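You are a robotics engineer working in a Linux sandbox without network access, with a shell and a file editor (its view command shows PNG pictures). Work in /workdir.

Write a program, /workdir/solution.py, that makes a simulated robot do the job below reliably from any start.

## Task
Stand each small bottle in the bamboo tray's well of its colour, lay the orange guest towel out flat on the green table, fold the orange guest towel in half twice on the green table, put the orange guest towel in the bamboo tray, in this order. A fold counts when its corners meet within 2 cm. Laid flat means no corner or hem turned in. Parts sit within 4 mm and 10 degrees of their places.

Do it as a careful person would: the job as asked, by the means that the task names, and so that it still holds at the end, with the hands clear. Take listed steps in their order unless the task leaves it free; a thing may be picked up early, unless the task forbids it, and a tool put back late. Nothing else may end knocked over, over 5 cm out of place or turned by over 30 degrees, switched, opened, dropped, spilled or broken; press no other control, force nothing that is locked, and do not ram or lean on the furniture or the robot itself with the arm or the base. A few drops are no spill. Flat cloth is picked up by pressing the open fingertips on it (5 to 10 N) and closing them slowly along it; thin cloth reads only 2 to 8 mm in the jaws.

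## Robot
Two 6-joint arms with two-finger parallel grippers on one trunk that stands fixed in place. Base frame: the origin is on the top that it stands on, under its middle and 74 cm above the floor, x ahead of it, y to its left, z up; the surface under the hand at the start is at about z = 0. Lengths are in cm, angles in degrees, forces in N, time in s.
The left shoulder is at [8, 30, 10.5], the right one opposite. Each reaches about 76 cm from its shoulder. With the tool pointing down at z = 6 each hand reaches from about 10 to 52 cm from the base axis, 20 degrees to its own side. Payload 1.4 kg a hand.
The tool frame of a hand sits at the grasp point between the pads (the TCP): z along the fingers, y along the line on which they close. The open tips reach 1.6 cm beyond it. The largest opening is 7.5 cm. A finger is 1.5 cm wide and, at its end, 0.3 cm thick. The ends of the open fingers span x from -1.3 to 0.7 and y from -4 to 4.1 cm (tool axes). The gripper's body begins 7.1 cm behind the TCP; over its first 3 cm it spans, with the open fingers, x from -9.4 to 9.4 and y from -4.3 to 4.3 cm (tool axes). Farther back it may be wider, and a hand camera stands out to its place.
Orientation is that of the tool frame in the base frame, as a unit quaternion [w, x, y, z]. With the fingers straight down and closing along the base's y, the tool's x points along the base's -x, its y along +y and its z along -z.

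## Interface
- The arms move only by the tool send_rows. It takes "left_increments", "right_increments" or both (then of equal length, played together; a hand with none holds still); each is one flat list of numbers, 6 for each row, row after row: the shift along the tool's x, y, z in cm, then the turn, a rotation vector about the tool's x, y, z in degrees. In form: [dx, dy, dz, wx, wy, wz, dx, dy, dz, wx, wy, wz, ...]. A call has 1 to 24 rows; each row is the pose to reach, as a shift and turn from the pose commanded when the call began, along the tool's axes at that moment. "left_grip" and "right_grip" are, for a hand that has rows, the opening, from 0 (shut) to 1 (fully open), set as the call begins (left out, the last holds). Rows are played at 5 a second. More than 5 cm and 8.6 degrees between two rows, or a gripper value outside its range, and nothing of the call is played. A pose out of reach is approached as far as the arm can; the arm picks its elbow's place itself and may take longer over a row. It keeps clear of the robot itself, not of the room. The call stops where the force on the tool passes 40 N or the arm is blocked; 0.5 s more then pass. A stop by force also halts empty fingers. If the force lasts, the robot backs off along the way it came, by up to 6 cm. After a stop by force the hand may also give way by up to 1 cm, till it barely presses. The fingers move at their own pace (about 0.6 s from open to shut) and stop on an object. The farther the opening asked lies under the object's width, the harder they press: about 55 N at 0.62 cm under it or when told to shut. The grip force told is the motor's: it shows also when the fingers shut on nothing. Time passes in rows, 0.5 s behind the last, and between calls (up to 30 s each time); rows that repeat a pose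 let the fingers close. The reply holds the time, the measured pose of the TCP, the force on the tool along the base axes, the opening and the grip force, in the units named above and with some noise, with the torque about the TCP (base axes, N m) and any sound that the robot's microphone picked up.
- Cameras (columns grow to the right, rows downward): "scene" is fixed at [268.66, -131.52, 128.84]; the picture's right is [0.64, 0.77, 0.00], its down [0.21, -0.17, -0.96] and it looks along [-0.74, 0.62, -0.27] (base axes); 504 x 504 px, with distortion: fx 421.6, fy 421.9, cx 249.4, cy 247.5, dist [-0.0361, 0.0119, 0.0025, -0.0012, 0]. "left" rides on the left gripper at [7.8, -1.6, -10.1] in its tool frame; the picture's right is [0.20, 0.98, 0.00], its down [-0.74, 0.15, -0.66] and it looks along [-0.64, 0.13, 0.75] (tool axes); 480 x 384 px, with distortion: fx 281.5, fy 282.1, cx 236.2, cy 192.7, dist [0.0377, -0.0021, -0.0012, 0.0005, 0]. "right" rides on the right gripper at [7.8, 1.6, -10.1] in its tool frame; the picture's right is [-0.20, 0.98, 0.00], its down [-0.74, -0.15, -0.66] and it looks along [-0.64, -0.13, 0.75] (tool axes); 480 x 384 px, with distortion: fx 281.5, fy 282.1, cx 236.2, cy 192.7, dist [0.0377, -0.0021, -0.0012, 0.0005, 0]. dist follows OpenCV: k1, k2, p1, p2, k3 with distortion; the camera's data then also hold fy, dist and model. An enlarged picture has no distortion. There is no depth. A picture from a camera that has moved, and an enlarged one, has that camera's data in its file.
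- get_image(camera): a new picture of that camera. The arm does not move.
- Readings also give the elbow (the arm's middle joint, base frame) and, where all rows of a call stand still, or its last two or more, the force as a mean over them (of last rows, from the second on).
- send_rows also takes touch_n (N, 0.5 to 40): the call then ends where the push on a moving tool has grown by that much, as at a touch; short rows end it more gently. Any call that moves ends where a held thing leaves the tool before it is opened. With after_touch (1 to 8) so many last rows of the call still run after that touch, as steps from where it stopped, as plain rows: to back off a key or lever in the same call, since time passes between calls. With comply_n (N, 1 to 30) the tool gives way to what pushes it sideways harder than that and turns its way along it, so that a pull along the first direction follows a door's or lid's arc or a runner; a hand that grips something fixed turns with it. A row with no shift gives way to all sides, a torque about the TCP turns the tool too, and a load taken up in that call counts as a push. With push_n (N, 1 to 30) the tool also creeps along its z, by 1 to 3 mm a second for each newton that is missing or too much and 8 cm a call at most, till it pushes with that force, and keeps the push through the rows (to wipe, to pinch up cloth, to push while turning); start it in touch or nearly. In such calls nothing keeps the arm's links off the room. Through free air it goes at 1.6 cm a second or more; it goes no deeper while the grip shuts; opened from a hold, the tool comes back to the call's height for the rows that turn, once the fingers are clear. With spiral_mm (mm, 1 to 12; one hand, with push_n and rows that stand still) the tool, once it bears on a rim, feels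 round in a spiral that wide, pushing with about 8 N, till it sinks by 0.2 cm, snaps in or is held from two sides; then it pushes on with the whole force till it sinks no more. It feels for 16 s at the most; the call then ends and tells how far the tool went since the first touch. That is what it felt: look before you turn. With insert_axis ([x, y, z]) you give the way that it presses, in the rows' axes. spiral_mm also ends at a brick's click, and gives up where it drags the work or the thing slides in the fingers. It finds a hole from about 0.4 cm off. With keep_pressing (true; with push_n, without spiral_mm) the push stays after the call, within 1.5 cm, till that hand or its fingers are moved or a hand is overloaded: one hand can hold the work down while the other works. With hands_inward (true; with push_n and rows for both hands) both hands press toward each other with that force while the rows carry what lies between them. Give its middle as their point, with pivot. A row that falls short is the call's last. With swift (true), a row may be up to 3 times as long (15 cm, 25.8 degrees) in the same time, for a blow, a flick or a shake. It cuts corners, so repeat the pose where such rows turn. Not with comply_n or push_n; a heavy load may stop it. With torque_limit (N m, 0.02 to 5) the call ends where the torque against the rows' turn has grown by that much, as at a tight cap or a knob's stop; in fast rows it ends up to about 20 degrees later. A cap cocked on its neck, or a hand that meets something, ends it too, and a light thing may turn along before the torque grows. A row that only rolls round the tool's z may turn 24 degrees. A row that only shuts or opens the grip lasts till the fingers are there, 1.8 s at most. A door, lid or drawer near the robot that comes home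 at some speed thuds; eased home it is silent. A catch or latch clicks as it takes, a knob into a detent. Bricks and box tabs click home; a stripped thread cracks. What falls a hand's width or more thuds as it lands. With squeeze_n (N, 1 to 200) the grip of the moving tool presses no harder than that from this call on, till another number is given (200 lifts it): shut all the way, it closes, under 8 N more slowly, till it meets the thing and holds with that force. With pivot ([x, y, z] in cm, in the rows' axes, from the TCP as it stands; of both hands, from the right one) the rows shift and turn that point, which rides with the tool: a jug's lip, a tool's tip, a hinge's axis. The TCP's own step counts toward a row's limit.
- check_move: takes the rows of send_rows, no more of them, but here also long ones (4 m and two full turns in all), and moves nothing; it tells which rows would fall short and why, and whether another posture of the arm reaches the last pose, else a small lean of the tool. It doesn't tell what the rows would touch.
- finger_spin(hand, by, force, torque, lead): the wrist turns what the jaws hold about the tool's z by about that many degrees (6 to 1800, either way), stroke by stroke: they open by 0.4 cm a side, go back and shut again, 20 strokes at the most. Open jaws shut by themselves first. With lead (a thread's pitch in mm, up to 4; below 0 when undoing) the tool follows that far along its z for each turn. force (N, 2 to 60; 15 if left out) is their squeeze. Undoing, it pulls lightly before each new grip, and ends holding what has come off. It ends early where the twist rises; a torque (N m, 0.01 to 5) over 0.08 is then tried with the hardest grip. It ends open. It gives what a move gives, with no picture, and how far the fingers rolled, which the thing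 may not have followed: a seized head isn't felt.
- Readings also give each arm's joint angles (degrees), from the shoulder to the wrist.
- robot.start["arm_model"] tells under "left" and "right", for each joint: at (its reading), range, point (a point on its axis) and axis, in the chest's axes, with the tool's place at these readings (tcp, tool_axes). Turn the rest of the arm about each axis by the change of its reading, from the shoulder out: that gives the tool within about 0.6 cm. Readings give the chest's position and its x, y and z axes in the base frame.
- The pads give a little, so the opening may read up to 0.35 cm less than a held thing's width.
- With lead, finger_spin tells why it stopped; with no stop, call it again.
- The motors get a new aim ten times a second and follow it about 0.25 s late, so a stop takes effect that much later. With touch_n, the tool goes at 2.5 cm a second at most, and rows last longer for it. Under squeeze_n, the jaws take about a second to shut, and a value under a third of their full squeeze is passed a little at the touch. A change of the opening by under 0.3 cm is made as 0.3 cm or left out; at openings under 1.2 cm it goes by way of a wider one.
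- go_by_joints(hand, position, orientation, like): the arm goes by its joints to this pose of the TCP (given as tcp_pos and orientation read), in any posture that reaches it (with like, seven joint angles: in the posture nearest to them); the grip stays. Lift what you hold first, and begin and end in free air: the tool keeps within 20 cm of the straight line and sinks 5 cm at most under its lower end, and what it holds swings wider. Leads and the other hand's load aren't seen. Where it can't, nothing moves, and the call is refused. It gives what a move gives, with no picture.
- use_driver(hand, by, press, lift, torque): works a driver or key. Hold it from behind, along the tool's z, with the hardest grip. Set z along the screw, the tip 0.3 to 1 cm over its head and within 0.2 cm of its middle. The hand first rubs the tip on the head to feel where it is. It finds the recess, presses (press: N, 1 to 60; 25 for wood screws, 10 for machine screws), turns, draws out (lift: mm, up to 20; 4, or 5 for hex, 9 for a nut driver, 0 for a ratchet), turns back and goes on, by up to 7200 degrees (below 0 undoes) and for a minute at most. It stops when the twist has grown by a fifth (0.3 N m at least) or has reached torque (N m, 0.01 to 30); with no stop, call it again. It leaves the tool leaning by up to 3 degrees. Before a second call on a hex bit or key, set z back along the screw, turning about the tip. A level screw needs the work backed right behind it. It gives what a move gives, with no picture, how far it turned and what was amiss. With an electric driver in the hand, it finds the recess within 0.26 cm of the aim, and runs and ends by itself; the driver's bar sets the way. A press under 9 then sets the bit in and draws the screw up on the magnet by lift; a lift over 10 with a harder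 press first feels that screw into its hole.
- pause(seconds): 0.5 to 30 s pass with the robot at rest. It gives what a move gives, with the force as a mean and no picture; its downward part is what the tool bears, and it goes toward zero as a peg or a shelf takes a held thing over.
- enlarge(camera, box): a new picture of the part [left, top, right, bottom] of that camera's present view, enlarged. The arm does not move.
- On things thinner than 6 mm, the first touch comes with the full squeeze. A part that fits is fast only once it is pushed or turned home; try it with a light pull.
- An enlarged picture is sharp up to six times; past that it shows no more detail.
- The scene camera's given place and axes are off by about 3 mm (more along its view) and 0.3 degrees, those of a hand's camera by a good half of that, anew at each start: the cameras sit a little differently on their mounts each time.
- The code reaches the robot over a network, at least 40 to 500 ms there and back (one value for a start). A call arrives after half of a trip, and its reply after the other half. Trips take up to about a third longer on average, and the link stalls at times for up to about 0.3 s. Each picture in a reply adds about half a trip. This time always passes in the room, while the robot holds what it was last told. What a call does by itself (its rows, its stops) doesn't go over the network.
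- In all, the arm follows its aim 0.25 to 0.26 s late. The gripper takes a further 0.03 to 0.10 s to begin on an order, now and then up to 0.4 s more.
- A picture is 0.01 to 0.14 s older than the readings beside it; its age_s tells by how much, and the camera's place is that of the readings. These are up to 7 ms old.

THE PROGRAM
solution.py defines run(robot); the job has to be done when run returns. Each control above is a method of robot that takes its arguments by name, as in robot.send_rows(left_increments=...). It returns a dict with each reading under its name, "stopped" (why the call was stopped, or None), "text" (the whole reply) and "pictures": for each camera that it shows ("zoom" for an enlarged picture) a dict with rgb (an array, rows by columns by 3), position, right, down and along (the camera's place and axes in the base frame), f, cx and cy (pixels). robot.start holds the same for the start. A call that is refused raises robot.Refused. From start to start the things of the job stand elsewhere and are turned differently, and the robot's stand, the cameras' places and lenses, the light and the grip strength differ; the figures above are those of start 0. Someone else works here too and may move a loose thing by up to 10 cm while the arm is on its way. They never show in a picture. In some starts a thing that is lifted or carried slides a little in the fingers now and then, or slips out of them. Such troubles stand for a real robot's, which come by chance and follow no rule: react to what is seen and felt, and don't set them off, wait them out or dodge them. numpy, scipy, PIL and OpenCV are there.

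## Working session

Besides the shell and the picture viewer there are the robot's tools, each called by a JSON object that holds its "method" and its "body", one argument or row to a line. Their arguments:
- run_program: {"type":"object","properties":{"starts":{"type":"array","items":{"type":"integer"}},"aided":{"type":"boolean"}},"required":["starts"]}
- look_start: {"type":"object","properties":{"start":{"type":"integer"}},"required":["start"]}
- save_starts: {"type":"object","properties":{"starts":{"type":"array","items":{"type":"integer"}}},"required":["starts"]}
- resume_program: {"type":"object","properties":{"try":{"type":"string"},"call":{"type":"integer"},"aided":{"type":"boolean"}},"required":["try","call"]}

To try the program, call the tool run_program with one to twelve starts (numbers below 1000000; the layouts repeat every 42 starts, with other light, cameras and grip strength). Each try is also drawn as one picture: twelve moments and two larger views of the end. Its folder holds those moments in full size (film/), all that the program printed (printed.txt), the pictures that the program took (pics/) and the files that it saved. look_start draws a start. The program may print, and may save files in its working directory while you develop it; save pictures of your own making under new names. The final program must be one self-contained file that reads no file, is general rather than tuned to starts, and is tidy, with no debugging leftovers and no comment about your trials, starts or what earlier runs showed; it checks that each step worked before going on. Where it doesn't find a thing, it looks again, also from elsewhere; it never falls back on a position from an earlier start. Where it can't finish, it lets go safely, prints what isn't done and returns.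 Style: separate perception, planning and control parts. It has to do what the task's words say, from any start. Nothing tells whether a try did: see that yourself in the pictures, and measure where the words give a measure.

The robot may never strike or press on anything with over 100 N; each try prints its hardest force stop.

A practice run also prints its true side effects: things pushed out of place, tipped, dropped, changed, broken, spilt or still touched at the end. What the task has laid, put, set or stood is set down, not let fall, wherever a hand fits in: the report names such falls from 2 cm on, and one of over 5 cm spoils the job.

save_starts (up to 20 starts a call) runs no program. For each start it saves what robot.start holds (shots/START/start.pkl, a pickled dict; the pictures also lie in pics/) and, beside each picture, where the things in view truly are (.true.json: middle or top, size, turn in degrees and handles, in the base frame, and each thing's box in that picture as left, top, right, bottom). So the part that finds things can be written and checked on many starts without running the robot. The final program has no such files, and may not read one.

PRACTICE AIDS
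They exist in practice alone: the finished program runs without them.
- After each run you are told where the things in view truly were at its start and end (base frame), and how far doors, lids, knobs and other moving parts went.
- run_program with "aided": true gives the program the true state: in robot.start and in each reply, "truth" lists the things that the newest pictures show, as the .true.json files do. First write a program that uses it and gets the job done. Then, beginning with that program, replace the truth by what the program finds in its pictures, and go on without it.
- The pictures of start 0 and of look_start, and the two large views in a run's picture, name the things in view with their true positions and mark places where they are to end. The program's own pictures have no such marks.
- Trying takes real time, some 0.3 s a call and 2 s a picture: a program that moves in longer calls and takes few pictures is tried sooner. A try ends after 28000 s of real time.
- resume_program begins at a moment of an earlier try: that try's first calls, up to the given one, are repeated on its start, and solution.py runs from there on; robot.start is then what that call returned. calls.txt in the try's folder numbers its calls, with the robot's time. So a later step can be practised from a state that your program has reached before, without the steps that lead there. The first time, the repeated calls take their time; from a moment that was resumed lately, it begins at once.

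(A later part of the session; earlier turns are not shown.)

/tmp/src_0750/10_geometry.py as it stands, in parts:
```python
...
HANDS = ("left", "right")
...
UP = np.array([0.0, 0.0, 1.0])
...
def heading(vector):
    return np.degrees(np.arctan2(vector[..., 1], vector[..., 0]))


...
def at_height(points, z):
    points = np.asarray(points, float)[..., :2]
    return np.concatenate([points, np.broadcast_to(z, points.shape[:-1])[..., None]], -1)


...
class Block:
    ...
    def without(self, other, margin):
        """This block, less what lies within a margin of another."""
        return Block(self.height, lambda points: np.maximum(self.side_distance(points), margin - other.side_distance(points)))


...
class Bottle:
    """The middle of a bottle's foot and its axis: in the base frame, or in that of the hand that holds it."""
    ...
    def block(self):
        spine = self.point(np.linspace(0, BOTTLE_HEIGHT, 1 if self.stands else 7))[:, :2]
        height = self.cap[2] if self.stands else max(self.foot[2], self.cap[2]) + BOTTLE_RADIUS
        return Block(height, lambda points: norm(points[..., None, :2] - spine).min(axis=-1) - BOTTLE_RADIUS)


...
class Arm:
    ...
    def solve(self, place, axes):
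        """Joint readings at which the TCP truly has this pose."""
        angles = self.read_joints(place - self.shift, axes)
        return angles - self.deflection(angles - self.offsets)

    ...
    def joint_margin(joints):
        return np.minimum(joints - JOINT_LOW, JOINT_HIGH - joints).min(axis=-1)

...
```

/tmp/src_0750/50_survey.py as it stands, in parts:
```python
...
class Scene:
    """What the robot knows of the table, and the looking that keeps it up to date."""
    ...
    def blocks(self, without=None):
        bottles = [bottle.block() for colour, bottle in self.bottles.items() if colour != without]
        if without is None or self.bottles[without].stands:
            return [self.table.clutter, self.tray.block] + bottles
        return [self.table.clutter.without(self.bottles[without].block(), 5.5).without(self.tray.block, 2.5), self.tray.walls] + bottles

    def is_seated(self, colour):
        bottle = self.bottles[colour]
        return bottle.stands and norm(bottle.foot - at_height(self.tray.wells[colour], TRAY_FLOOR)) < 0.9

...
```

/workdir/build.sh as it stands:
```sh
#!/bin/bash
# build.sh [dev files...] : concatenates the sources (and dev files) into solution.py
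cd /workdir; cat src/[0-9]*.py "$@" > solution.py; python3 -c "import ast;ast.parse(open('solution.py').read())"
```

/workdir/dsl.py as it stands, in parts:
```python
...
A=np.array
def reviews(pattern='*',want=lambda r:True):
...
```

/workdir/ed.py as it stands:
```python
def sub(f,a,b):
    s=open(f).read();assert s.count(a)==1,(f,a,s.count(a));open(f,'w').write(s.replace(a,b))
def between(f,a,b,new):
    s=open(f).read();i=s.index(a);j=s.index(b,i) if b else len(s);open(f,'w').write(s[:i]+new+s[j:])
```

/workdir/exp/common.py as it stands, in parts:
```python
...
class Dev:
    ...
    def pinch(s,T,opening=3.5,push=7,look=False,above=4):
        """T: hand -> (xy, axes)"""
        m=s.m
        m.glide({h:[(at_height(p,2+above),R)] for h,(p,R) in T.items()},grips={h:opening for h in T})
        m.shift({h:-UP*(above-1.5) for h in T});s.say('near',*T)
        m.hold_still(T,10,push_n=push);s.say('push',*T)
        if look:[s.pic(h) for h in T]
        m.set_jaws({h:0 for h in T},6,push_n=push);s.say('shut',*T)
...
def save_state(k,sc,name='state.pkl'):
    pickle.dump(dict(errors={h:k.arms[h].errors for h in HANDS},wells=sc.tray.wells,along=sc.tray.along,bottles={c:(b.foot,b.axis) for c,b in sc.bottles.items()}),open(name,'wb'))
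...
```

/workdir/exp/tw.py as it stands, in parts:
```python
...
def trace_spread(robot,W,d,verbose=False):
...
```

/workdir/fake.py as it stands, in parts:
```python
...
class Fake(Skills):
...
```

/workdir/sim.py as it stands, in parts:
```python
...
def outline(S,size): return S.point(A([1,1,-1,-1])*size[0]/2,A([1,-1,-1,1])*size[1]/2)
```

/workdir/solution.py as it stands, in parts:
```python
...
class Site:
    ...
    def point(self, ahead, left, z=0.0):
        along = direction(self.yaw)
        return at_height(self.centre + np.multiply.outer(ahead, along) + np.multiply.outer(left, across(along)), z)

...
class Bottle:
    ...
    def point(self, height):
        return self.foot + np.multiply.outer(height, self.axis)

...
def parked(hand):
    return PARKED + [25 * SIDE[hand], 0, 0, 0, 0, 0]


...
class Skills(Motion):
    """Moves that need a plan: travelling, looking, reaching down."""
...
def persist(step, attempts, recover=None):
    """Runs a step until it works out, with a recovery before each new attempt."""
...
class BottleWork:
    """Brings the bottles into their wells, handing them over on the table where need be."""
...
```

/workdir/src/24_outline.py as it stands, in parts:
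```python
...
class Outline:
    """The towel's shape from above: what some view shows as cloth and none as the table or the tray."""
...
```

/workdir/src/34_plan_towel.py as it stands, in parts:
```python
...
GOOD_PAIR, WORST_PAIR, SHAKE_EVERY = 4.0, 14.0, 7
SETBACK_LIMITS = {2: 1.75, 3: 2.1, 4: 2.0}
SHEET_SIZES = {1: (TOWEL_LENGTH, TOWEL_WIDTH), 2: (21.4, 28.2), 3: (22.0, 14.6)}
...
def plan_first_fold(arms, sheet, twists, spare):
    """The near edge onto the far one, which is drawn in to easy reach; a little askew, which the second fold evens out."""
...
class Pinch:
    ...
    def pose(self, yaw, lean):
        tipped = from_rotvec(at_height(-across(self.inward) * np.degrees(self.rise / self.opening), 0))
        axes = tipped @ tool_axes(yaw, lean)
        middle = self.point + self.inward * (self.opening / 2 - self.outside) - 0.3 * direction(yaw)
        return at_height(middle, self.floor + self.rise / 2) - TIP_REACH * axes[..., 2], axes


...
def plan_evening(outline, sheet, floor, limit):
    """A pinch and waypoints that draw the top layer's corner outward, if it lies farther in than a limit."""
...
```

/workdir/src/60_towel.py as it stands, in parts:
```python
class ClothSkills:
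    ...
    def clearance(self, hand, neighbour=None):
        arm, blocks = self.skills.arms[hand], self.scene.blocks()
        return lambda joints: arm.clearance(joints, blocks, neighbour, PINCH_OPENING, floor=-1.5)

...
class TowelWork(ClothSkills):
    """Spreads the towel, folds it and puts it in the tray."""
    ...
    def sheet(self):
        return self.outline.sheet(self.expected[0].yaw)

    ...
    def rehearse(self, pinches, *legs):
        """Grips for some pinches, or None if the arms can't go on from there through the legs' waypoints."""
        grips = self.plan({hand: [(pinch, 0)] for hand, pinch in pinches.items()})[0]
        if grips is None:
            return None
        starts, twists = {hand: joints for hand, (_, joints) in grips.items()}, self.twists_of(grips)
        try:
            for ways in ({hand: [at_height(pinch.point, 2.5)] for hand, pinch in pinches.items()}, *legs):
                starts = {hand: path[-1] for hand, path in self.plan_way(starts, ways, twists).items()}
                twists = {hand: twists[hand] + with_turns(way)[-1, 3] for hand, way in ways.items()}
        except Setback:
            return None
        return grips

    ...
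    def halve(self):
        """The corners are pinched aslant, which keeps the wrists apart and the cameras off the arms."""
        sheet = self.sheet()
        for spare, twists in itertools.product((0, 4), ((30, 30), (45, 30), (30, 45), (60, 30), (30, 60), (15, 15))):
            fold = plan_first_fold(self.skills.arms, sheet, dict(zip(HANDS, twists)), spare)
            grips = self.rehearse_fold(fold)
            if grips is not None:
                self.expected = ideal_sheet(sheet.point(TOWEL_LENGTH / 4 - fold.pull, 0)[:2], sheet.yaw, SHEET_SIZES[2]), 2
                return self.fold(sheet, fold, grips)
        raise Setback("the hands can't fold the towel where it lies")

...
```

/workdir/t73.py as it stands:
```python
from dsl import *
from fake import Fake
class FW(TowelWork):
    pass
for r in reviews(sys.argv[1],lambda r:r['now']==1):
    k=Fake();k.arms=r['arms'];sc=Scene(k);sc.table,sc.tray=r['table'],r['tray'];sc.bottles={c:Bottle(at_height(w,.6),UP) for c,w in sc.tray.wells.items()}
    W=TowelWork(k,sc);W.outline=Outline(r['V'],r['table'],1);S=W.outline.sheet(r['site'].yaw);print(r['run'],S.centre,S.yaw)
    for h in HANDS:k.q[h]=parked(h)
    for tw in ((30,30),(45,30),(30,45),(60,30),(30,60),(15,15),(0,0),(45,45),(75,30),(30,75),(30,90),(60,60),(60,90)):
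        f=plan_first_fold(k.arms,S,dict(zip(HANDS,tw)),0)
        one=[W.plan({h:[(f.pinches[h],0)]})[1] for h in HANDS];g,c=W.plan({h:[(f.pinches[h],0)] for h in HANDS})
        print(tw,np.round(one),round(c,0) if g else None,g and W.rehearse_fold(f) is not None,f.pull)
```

```bash
cd /workdir && export OMP_NUM_THREADS=1; python ds.py runs/055_start74 runs/055_start55 >/dev/null; python t73.py '055_start74'; cat > t74.py <<'EOF'
from dsl import *
from fake import Fake
for r in reviews('055_start74',lambda r:r['now']==1):
    k=Fake();k.arms=r['arms'];sc=Scene(k);sc.table,sc.tray=r['table'],r['tray'];sc.bottles={c:Bottle(at_height(w,.6),UP) for c,w in sc.tray.wells.items()}
    W=TowelWork(k,sc);W.outline=Outline(r['V'],r['table'],1);S=W.outline.sheet(r['site'].yaw);print(S.corners)
    for tw in (0,30,60,90):
        f=plan_first_fold(k.arms,S,dict(left=tw,right=tw),0)
        for h in HANDS:
            P=f.pinches[h];arm=k.arms[h]
            for y in (-90,90):
                J=arm.solve(*P.pose(heading(P.inward)+y+np.zeros(4),A([-8,0,12,24.])))
                print(tw,h,y,'margin',arm.joint_margin(J).round(),'self',arm.clearance(J,(),None,3.6,floor=-1.5).round(1),'blk',[arm.clearance(J,[b],None,3.6,floor=-1.5).min().round(1) for b in sc.blocks()[:2]],J[1].round())
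EOF
python t74.py; grep -n "def rated_postures" -A16 src/30_planning.py; grep -n "def blocks" -A8 src/50_survey.py
```

```text
055_start74 [ 32.87 -21.66] 15.97367160526478
(30, 30) [45. inf] None None 15.0
(45, 30) [45. inf] None None 14.0
(30, 45) [45. inf] None None 15.0
(60, 30) [33. inf] None None 13.0
(30, 60) [45. inf] None None 15.0
(15, 15) [40. inf] None None 17.0
(0, 0) [inf 25.] None None 17.0
(45, 45) [45. inf] None None 14.0
(75, 30) [29. inf] None None 12.0
(30, 75) [45. 20.] 71.0 True 15.0
(30, 90) [45.  2.] 55.0 True 15.0
(60, 60) [33. inf] None None 13.0
(60, 90) [33.  2.] 36.0 True 13.0
{(1, 1): array([50.08, -2.8 ]), (1, -1): array([ 57.88, -29.26]), (-1, 1): array([  7.38, -14.52]), (-1, -1): array([ 16.13, -40.06])}
0 left -90 margin [-29.   4.  30.  51.] self [-1.2 -0.   1.5 -0.7] blk [np.float64(-1.2), np.float64(-1.2)] [-85.  60.  39.  84.   3.  13.]
0 left 90 margin [-46. -46. -47. -48.] self [ 1.5  1.5  1.  -1.4] blk [np.float64(-1.4), np.float64(-1.4)] [ -87.   36.   82.   65.    3. -164.]
0 right -90 margin [33. 28. 22. 17.] self [ 0.3 -0.3 -0.3 -0.3] blk [np.float64(-0.3), np.float64(-0.3)] [-53. -21. 147.  50.   1. -25.]
0 right 90 margin [ -4. -18. -31. -39.] self [-3.9 -3.  -1.7 -0.6] blk [np.float64(-3.9), np.float64(-3.9)] [-34. -45. 156.  63.   0. 136.]
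30 left -90 margin [-24.  10.  33.  53.] self [-3.3 -0.8  1.5  1.5] blk [np.float64(-3.3), np.float64(-3.3)] [-88.  55.  49.  78.   3. -14.]
30 left 90 margin [-44. -45. -48. -51.] self [ 1.5  1.5  1.5 -2.8] blk [np.float64(-2.8), np.float64(-2.8)] [-85.  34.  86.  62.   3. 163.]
30 right -90 margin [35. 30. 23. 16.] self [-2.3 -4.3 -6.  -3.6] blk [np.float64(-6.0), np.float64(-6.0)] [-48. -18. 145.  50.   1.  -0.]
30 right 90 margin [-54. -58. -60. -61.] self [-4.5 -3.1 -1.4  0.2] blk [np.float64(-4.5), np.float64(-4.5)] [ -53.  -43.  156.   64.    1. -176.]
60 left -90 margin [ 5. 17. 32. 45.] self [-2.5  0.2  1.5  1.5] blk [np.float64(-2.5), np.float64(-2.5)] [-90.  48.  61.  71.   2. -42.]
60 left 90 margin [ -9. -12. -17. -23.] self [ 1.5  1.5  1.5 -1.2] blk [np.float64(-1.2), np.float64(-1.2)] [-82.  35.  85.  61.   2. 130.]
60 right -90 margin [35. 31. 25. 19.] self [-0.9 -1.9 -2.4 -1.5] blk [np.float64(-2.4), np.float64(-2.4)] [-40. -17. 144.  50.   1.  22.]
60 right 90 margin [ -8. -19. -32. -41.] self [-2.4 -1.5 -0.5  0.6] blk [np.float64(-2.4), np.float64(-2.4)] [ -61.  -36.  153.   61.   -0. -137.]
90 left -90 margin [19. 22. 26. 28.] self [-0.7  1.   1.5  1.5] blk [np.float64(-0.7), np.float64(-0.7)] [-90.  43.  71.  66.   1. -72.]
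90 left 90 margin [24. 20. 15.  9.] self [1.5 1.5 1.5 1.1] blk [np.float64(1.0), np.float64(1.1)] [-79.  39.  77.  63.   0.  98.]
90 right -90 margin [33. 30. 26. 24.] self [ 1.5  1.5  1.5 -0.1] blk [np.float64(-0.1), np.float64(-0.1)] [-31. -19. 145.  52.  -0.  43.]
90 right 90 margin [ 22.  10.  -6. -20.] self [-1.   0.2  1.   1.5] blk [np.float64(-1.0), np.float64(-1.0)] [ -61.  -29.  151.   58.   -2. -108.]
28:    def blocks(self, without=None):
29-        bottles = [bottle.block() for colour, bottle in self.bottles.items() if colour != without]
30-        if without is None or self.bottles[without].stands:
31-            return [self.table.clutter, self.tray.block] + bottles
32-        return [self.table.clutter.without(self.bottles[without].block(), 5.5).without(self.tray.block, 2.5), self.tray.walls] + bottles
33-
34-    def is_seated(self, colour):
35-        bottle = self.bottles[colour]
36-        return bottle.stands and norm(bottle.foot - at_height(self.tray.wells[colour], TRAY_FLOOR)) < 0.9
```

```bash
cd /workdir && export OMP_NUM_THREADS=1; python - <<'EOF'
from ed import *
f='src/60_towel.py'
sub(f,'''itertools.product((0, 4), ((30, 30), (45, 30), (30, 45), (60, 30), (30, 60), (15, 15))):''','''itertools.product((0, 4), FOLD_TWISTS):''')
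sub('src/34_plan_towel.py','''SETBACK_LIMITS =''','''FOLD_TWISTS = (30, 30), (45, 30), (30, 45), (60, 30), (30, 60), (15, 15), (0, 0), (45, 75), (75, 45), (60, 90), (90, 60)
SETBACK_LIMITS =''')
EOF
cat > exp/e35.py <<'EOF'
TOWEL_MOVES=17
@guarded
def run(robot):
    k=Skills(robot);sc=Scene(k);d=Dev(robot,k);B=BottleWork(k,sc);W=TowelWork(k,sc)
    persist(sc.survey,3);save_state(k,sc)
    B.run();print('bottles done',robot.n,k.readings['clock'],flush=True);save_state(k,sc)
    old=Outline.setback
    def setback(*a):
        r=old(*a);print('  sb %.1f'%r[0],end=' ');return r
    Outline.setback=setback
    trace_spread(robot,W,d);W.run();B.run();print('DONE',robot.n,k.readings['clock'])
EOF
cat > t75.py <<'EOF'
from dsl import *
from fake import Fake
for r in reviews(sys.argv[1],lambda r:r['now']>=2 and r['was']>0):
    now=r['now'];k=Fake();k.arms=r['arms'];sc=Scene(k);sc.table,sc.tray=r['table'],r['tray'];sc.bottles={c:Bottle(at_height(w,.6),UP) for c,w in sc.tray.wells.items()}
    for h in HANDS:k.q[h]=parked(h)
    W=TowelWork(k,sc);o=W.outline=Outline(r['V'],r['table'],2 if now==2 else 4);S=o.sheet(heading(r['tray'].along) if now==4 else r['site'].yaw if r['was']==1 else 25)
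    P=plan_evening(o,S,.6*(now==4),1.0)
    if P: print(r['run'],now,P[0].point.round(1),P[1][0].round(1),[W.rehearse({h:P[0]},{h:P[1]}) is not None for h in HANDS])
EOF
./build.sh; python t75.py '054*' | cut -c1-120; ./build.sh exp/common.py exp/tw.py exp/pk.py exp/e35.py; python -c "import ast;ast.parse(open('solution.py').read())"
```

```text
054_start47 2 [46.2 10.5] [46.3  8.7  2.3  0. ] [True, True]
054_start47 2 [31.6 14.3] [32.4 12.7  2.3  0. ] [True, True]
054_start47 3 [44.1 -7.9] [43.6 -6.9  3.3  0. ] [True, True]
054_start47 4 [44.  30.4] [44.  31.2  3.9  0. ] [False, False]
054_start48 2 [47.6 14.1] [47.7 11.8  2.3  0. ] [True, True]
054_start48 2 [32.9 16. ] [34.  14.1  2.3  0. ] [True, True]
054_start48 2 [32.6 15.9] [33.8 14.1  2.3  0. ] [True, True]
054_start48 3 [47.7 -5.8] [47.1 -4.9  3.3  0. ] [True, True]
054_start48 4 [48.6 26.3] [48.7 26.6  3.9  0. ] [False, False]
054_start51 2 [47.3 13.2] [47.4 11.4  2.3  0. ] [True, True]
054_start51 2 [35.2 15. ] [36.1 13.4  2.3  0. ] [True, True]
054_start51 3 [49.  -8.6] [47.9 -6.3  3.3  0. ] [True, True]
054_start51 4 [45.1 30.3] [45.  31.4  3.9  0. ] [False, False]
054_start52 2 [32.3  5. ] [33.2  2.7  2.3  0. ] [True, True]
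054_start52 3 [ 42.9 -19.1] [ 42.5 -17.9   3.3   0. ] [False, True]
054_start52 4 [47.8 18.8] [47.9 19.8  3.9  0. ] [False, False]
054_start54 2 [44.7 18.3] [44.9 16.   2.3  0. ] [True, False]
054_start54 2 [29.7 19.2] [31.  17.3  2.3  0. ] [True, True]
054_start54 3 [45.7 -1.3] [45.2 -0.4  3.3  0. ] [True, True]
054_start54 4 [44.  32.4] [44.1 32.4  3.9  0. ] [False, False]
054_start55 2 [33.7  7.7] [34.7  5.4  2.3  0. ] [True, True]
054_start55 3 [ 45.4 -15.8] [ 45.  -14.9   3.3   0. ] [False, True]
054_start55 4 [49.3 17. ] [49.2 16.7  3.9  0. ] [False, False]
054_start57 2 [45.9  7.3] [45.8  5.6  2.3  0. ] [True, True]
054_start57 2 [31.1 11.2] [32.   9.5  2.3  0. ] [True, True]
054_start57 3 [ 44.5 -10.7] [43.8 -9.4  3.3  0. ] [True, True]
054_start57 4 [45.6 24.7] [46.2 26.1  3.9  0. ] [False, False]
054_start60 2 [45.7  9.6] [45.8  7.2  2.3  0. ] [True, True]
054_start60 3 [ 45.6 -10.8] [45.2 -9.9  3.3  0. ] [True, True]
054_start60 4 [49.2 30.1] [49.  30.9  3.9  0. ] [False, False]
054_start61 2 [48.  12.5] [48.1 10.7  2.3  0. ] [True, True]
054_start61 2 [34.1 15.6] [35.1 13.7  2.3  0. ] [True, True]
054_start61 3 [49.  -6.1] [48.5 -5.   3.3  0. ] [True, True]
054_start61 4 [43.  27.4] [43.  28.4  3.9  0. ] [False, False]
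054_start63 2 [46.   8.8] [46.1  7.   2.3  0. ] [True, True]
054_start63 2 [33.3 12.5] [34.  10.7  2.3  0. ] [True, True]
054_start63 3 [ 45.9 -10.5] [45.5 -9.7  3.3  0. ] [True, True]
054_start63 4 [57.  25.5] [57.  26.6  3.9  0. ] [False, False]
054_start70 2 [44.2  5.4] [44.2  3.4  2.3  0. ] [True, True]
054_start70 2 [31.9  7.6] [32.7  5.8  2.3  0. ] [True, True]
054_start70 3 [ 43.8 -15.9] [ 43.6 -15.4   3.3   0. ] [True, True]
054_start70 4 [47.5 19.3] [47.5 20.1  3.9  0. ] [False, False]
054_start74 2 [35.6 -8.8] [ 35.9 -11.2   2.3   0. ] [True, True]
054_start74 3 [ 39.8 -32.4] [ 39.8 -31.9   3.3   0. ] [False, True]
```

```bash
cd /workdir && export OMP_NUM_THREADS=1; grep -n "blocks(" src/*.py; python - <<'EOF'
from ed import *
between('src/50_survey.py','    def blocks(self, without=None):','    def is_seated(self, colour):','''    def blocks(self, without=None):
        """The obstacles on the table, less the bottle of one colour."""
        bottles = [bottle.block() for colour, bottle in self.bottles.items() if colour != without]
        if without and self.bottles[without].stands:
            return [self.table.clutter, self.tray.block] + bottles
        clutter = self.table.clutter.without(self.bottles[without].block(), 5.5) if without else self.table.clutter
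        return [clutter.without(self.tray.block, 2.5), self.tray.walls] + bottles

''')
sub('src/60_towel.py','[at_height(pinch.point, 2.5)]','[at_height(pinch.point, pinch.floor + 2.5)]')
EOF
sed -n 24,42p src/50_survey.py; ./build.sh; python t75.py '054*' | grep " 4 \[" | cut -c1-120; grep -n "TRAY_TOP *[,=]" src/10*.py
```

```text
src/50_survey.py:28:    def blocks(self, without=None):
src/55_bottles.py:11:        return self.skills.clearance(self.hand, floor, blocks=self.scene.blocks(self.colour), opening=opening, **more)
src/55_bottles.py:84:        blocks = self.scene.blocks(self.colour) + [self.scene.table.heap]
src/55_bottles.py:158:        blocks = self.scene.blocks(self.colour) + [self.scene.table.heap]
src/55_bottles.py:181:        shift, (place, axes) = plan_drawing(arm, bottle, self.scene.table, self.scene.blocks(colour)), arm.pose(joints)
src/60_towel.py:12:        arm, blocks = self.skills.arms[hand], self.scene.blocks()
        self.skills = skills
        self.table = self.tray = None
        self.bottles = {}

    def blocks(self, without=None):
        """The obstacles on the table, less the bottle of one colour."""
        bottles = [bottle.block() for colour, bottle in self.bottles.items() if colour != without]
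        if without and self.bottles[without].stands:
            return [self.table.clutter, self.tray.block] + bottles
        clutter = self.table.clutter.without(self.bottles[without].block(), 5.5) if without else self.table.clutter
        return [clutter.without(self.tray.block, 2.5), self.tray.walls] + bottles

    def is_seated(self, colour):
        bottle = self.bottles[colour]
        return bottle.stands and norm(bottle.foot - at_height(self.tray.wells[colour], TRAY_FLOOR)) < 0.9

    def cover(self, hand, cells, most, distances=(35, 60)):
        """Views by one hand that together show as many of these points as they can."""
        joints, shown, fineness = self.skills.viewpoints(hand, cells, distances, 45)
054_start47 4 [44.  30.4] [44.  31.2  3.9  0. ] [True, False]
054_start48 4 [48.6 26.3] [48.7 26.6  3.9  0. ] [True, False]
054_start51 4 [45.1 30.3] [45.  31.4  3.9  0. ] [True, False]
054_start52 4 [47.8 18.8] [47.9 19.8  3.9  0. ] [True, False]
054_start54 4 [44.  32.4] [44.1 32.4  3.9  0. ] [True, False]
054_start55 4 [49.3 17. ] [49.2 16.7  3.9  0. ] [True, False]
054_start57 4 [45.6 24.7] [46.2 26.1  3.9  0. ] [True, False]
054_start60 4 [49.2 30.1] [49.  30.9  3.9  0. ] [True, False]
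054_start61 4 [43.  27.4] [43.  28.4  3.9  0. ] [True, False]
054_start63 4 [57.  25.5] [57.  26.6  3.9  0. ] [True, False]
054_start70 4 [47.5 19.3] [47.5 20.1  3.9  0. ] [True, False]
30:TRAY_LENGTH, TRAY_WIDTH, TRAY_TOP, TRAY_FLOOR = 33.6, 21.0, 2.6, 0.6
```

```bash
cd /workdir && ./build.sh exp/common.py exp/tw.py exp/pk.py exp/e35.py; python -c "import ast;ast.parse(open('solution.py').read())"
```

```text
(no output)
```

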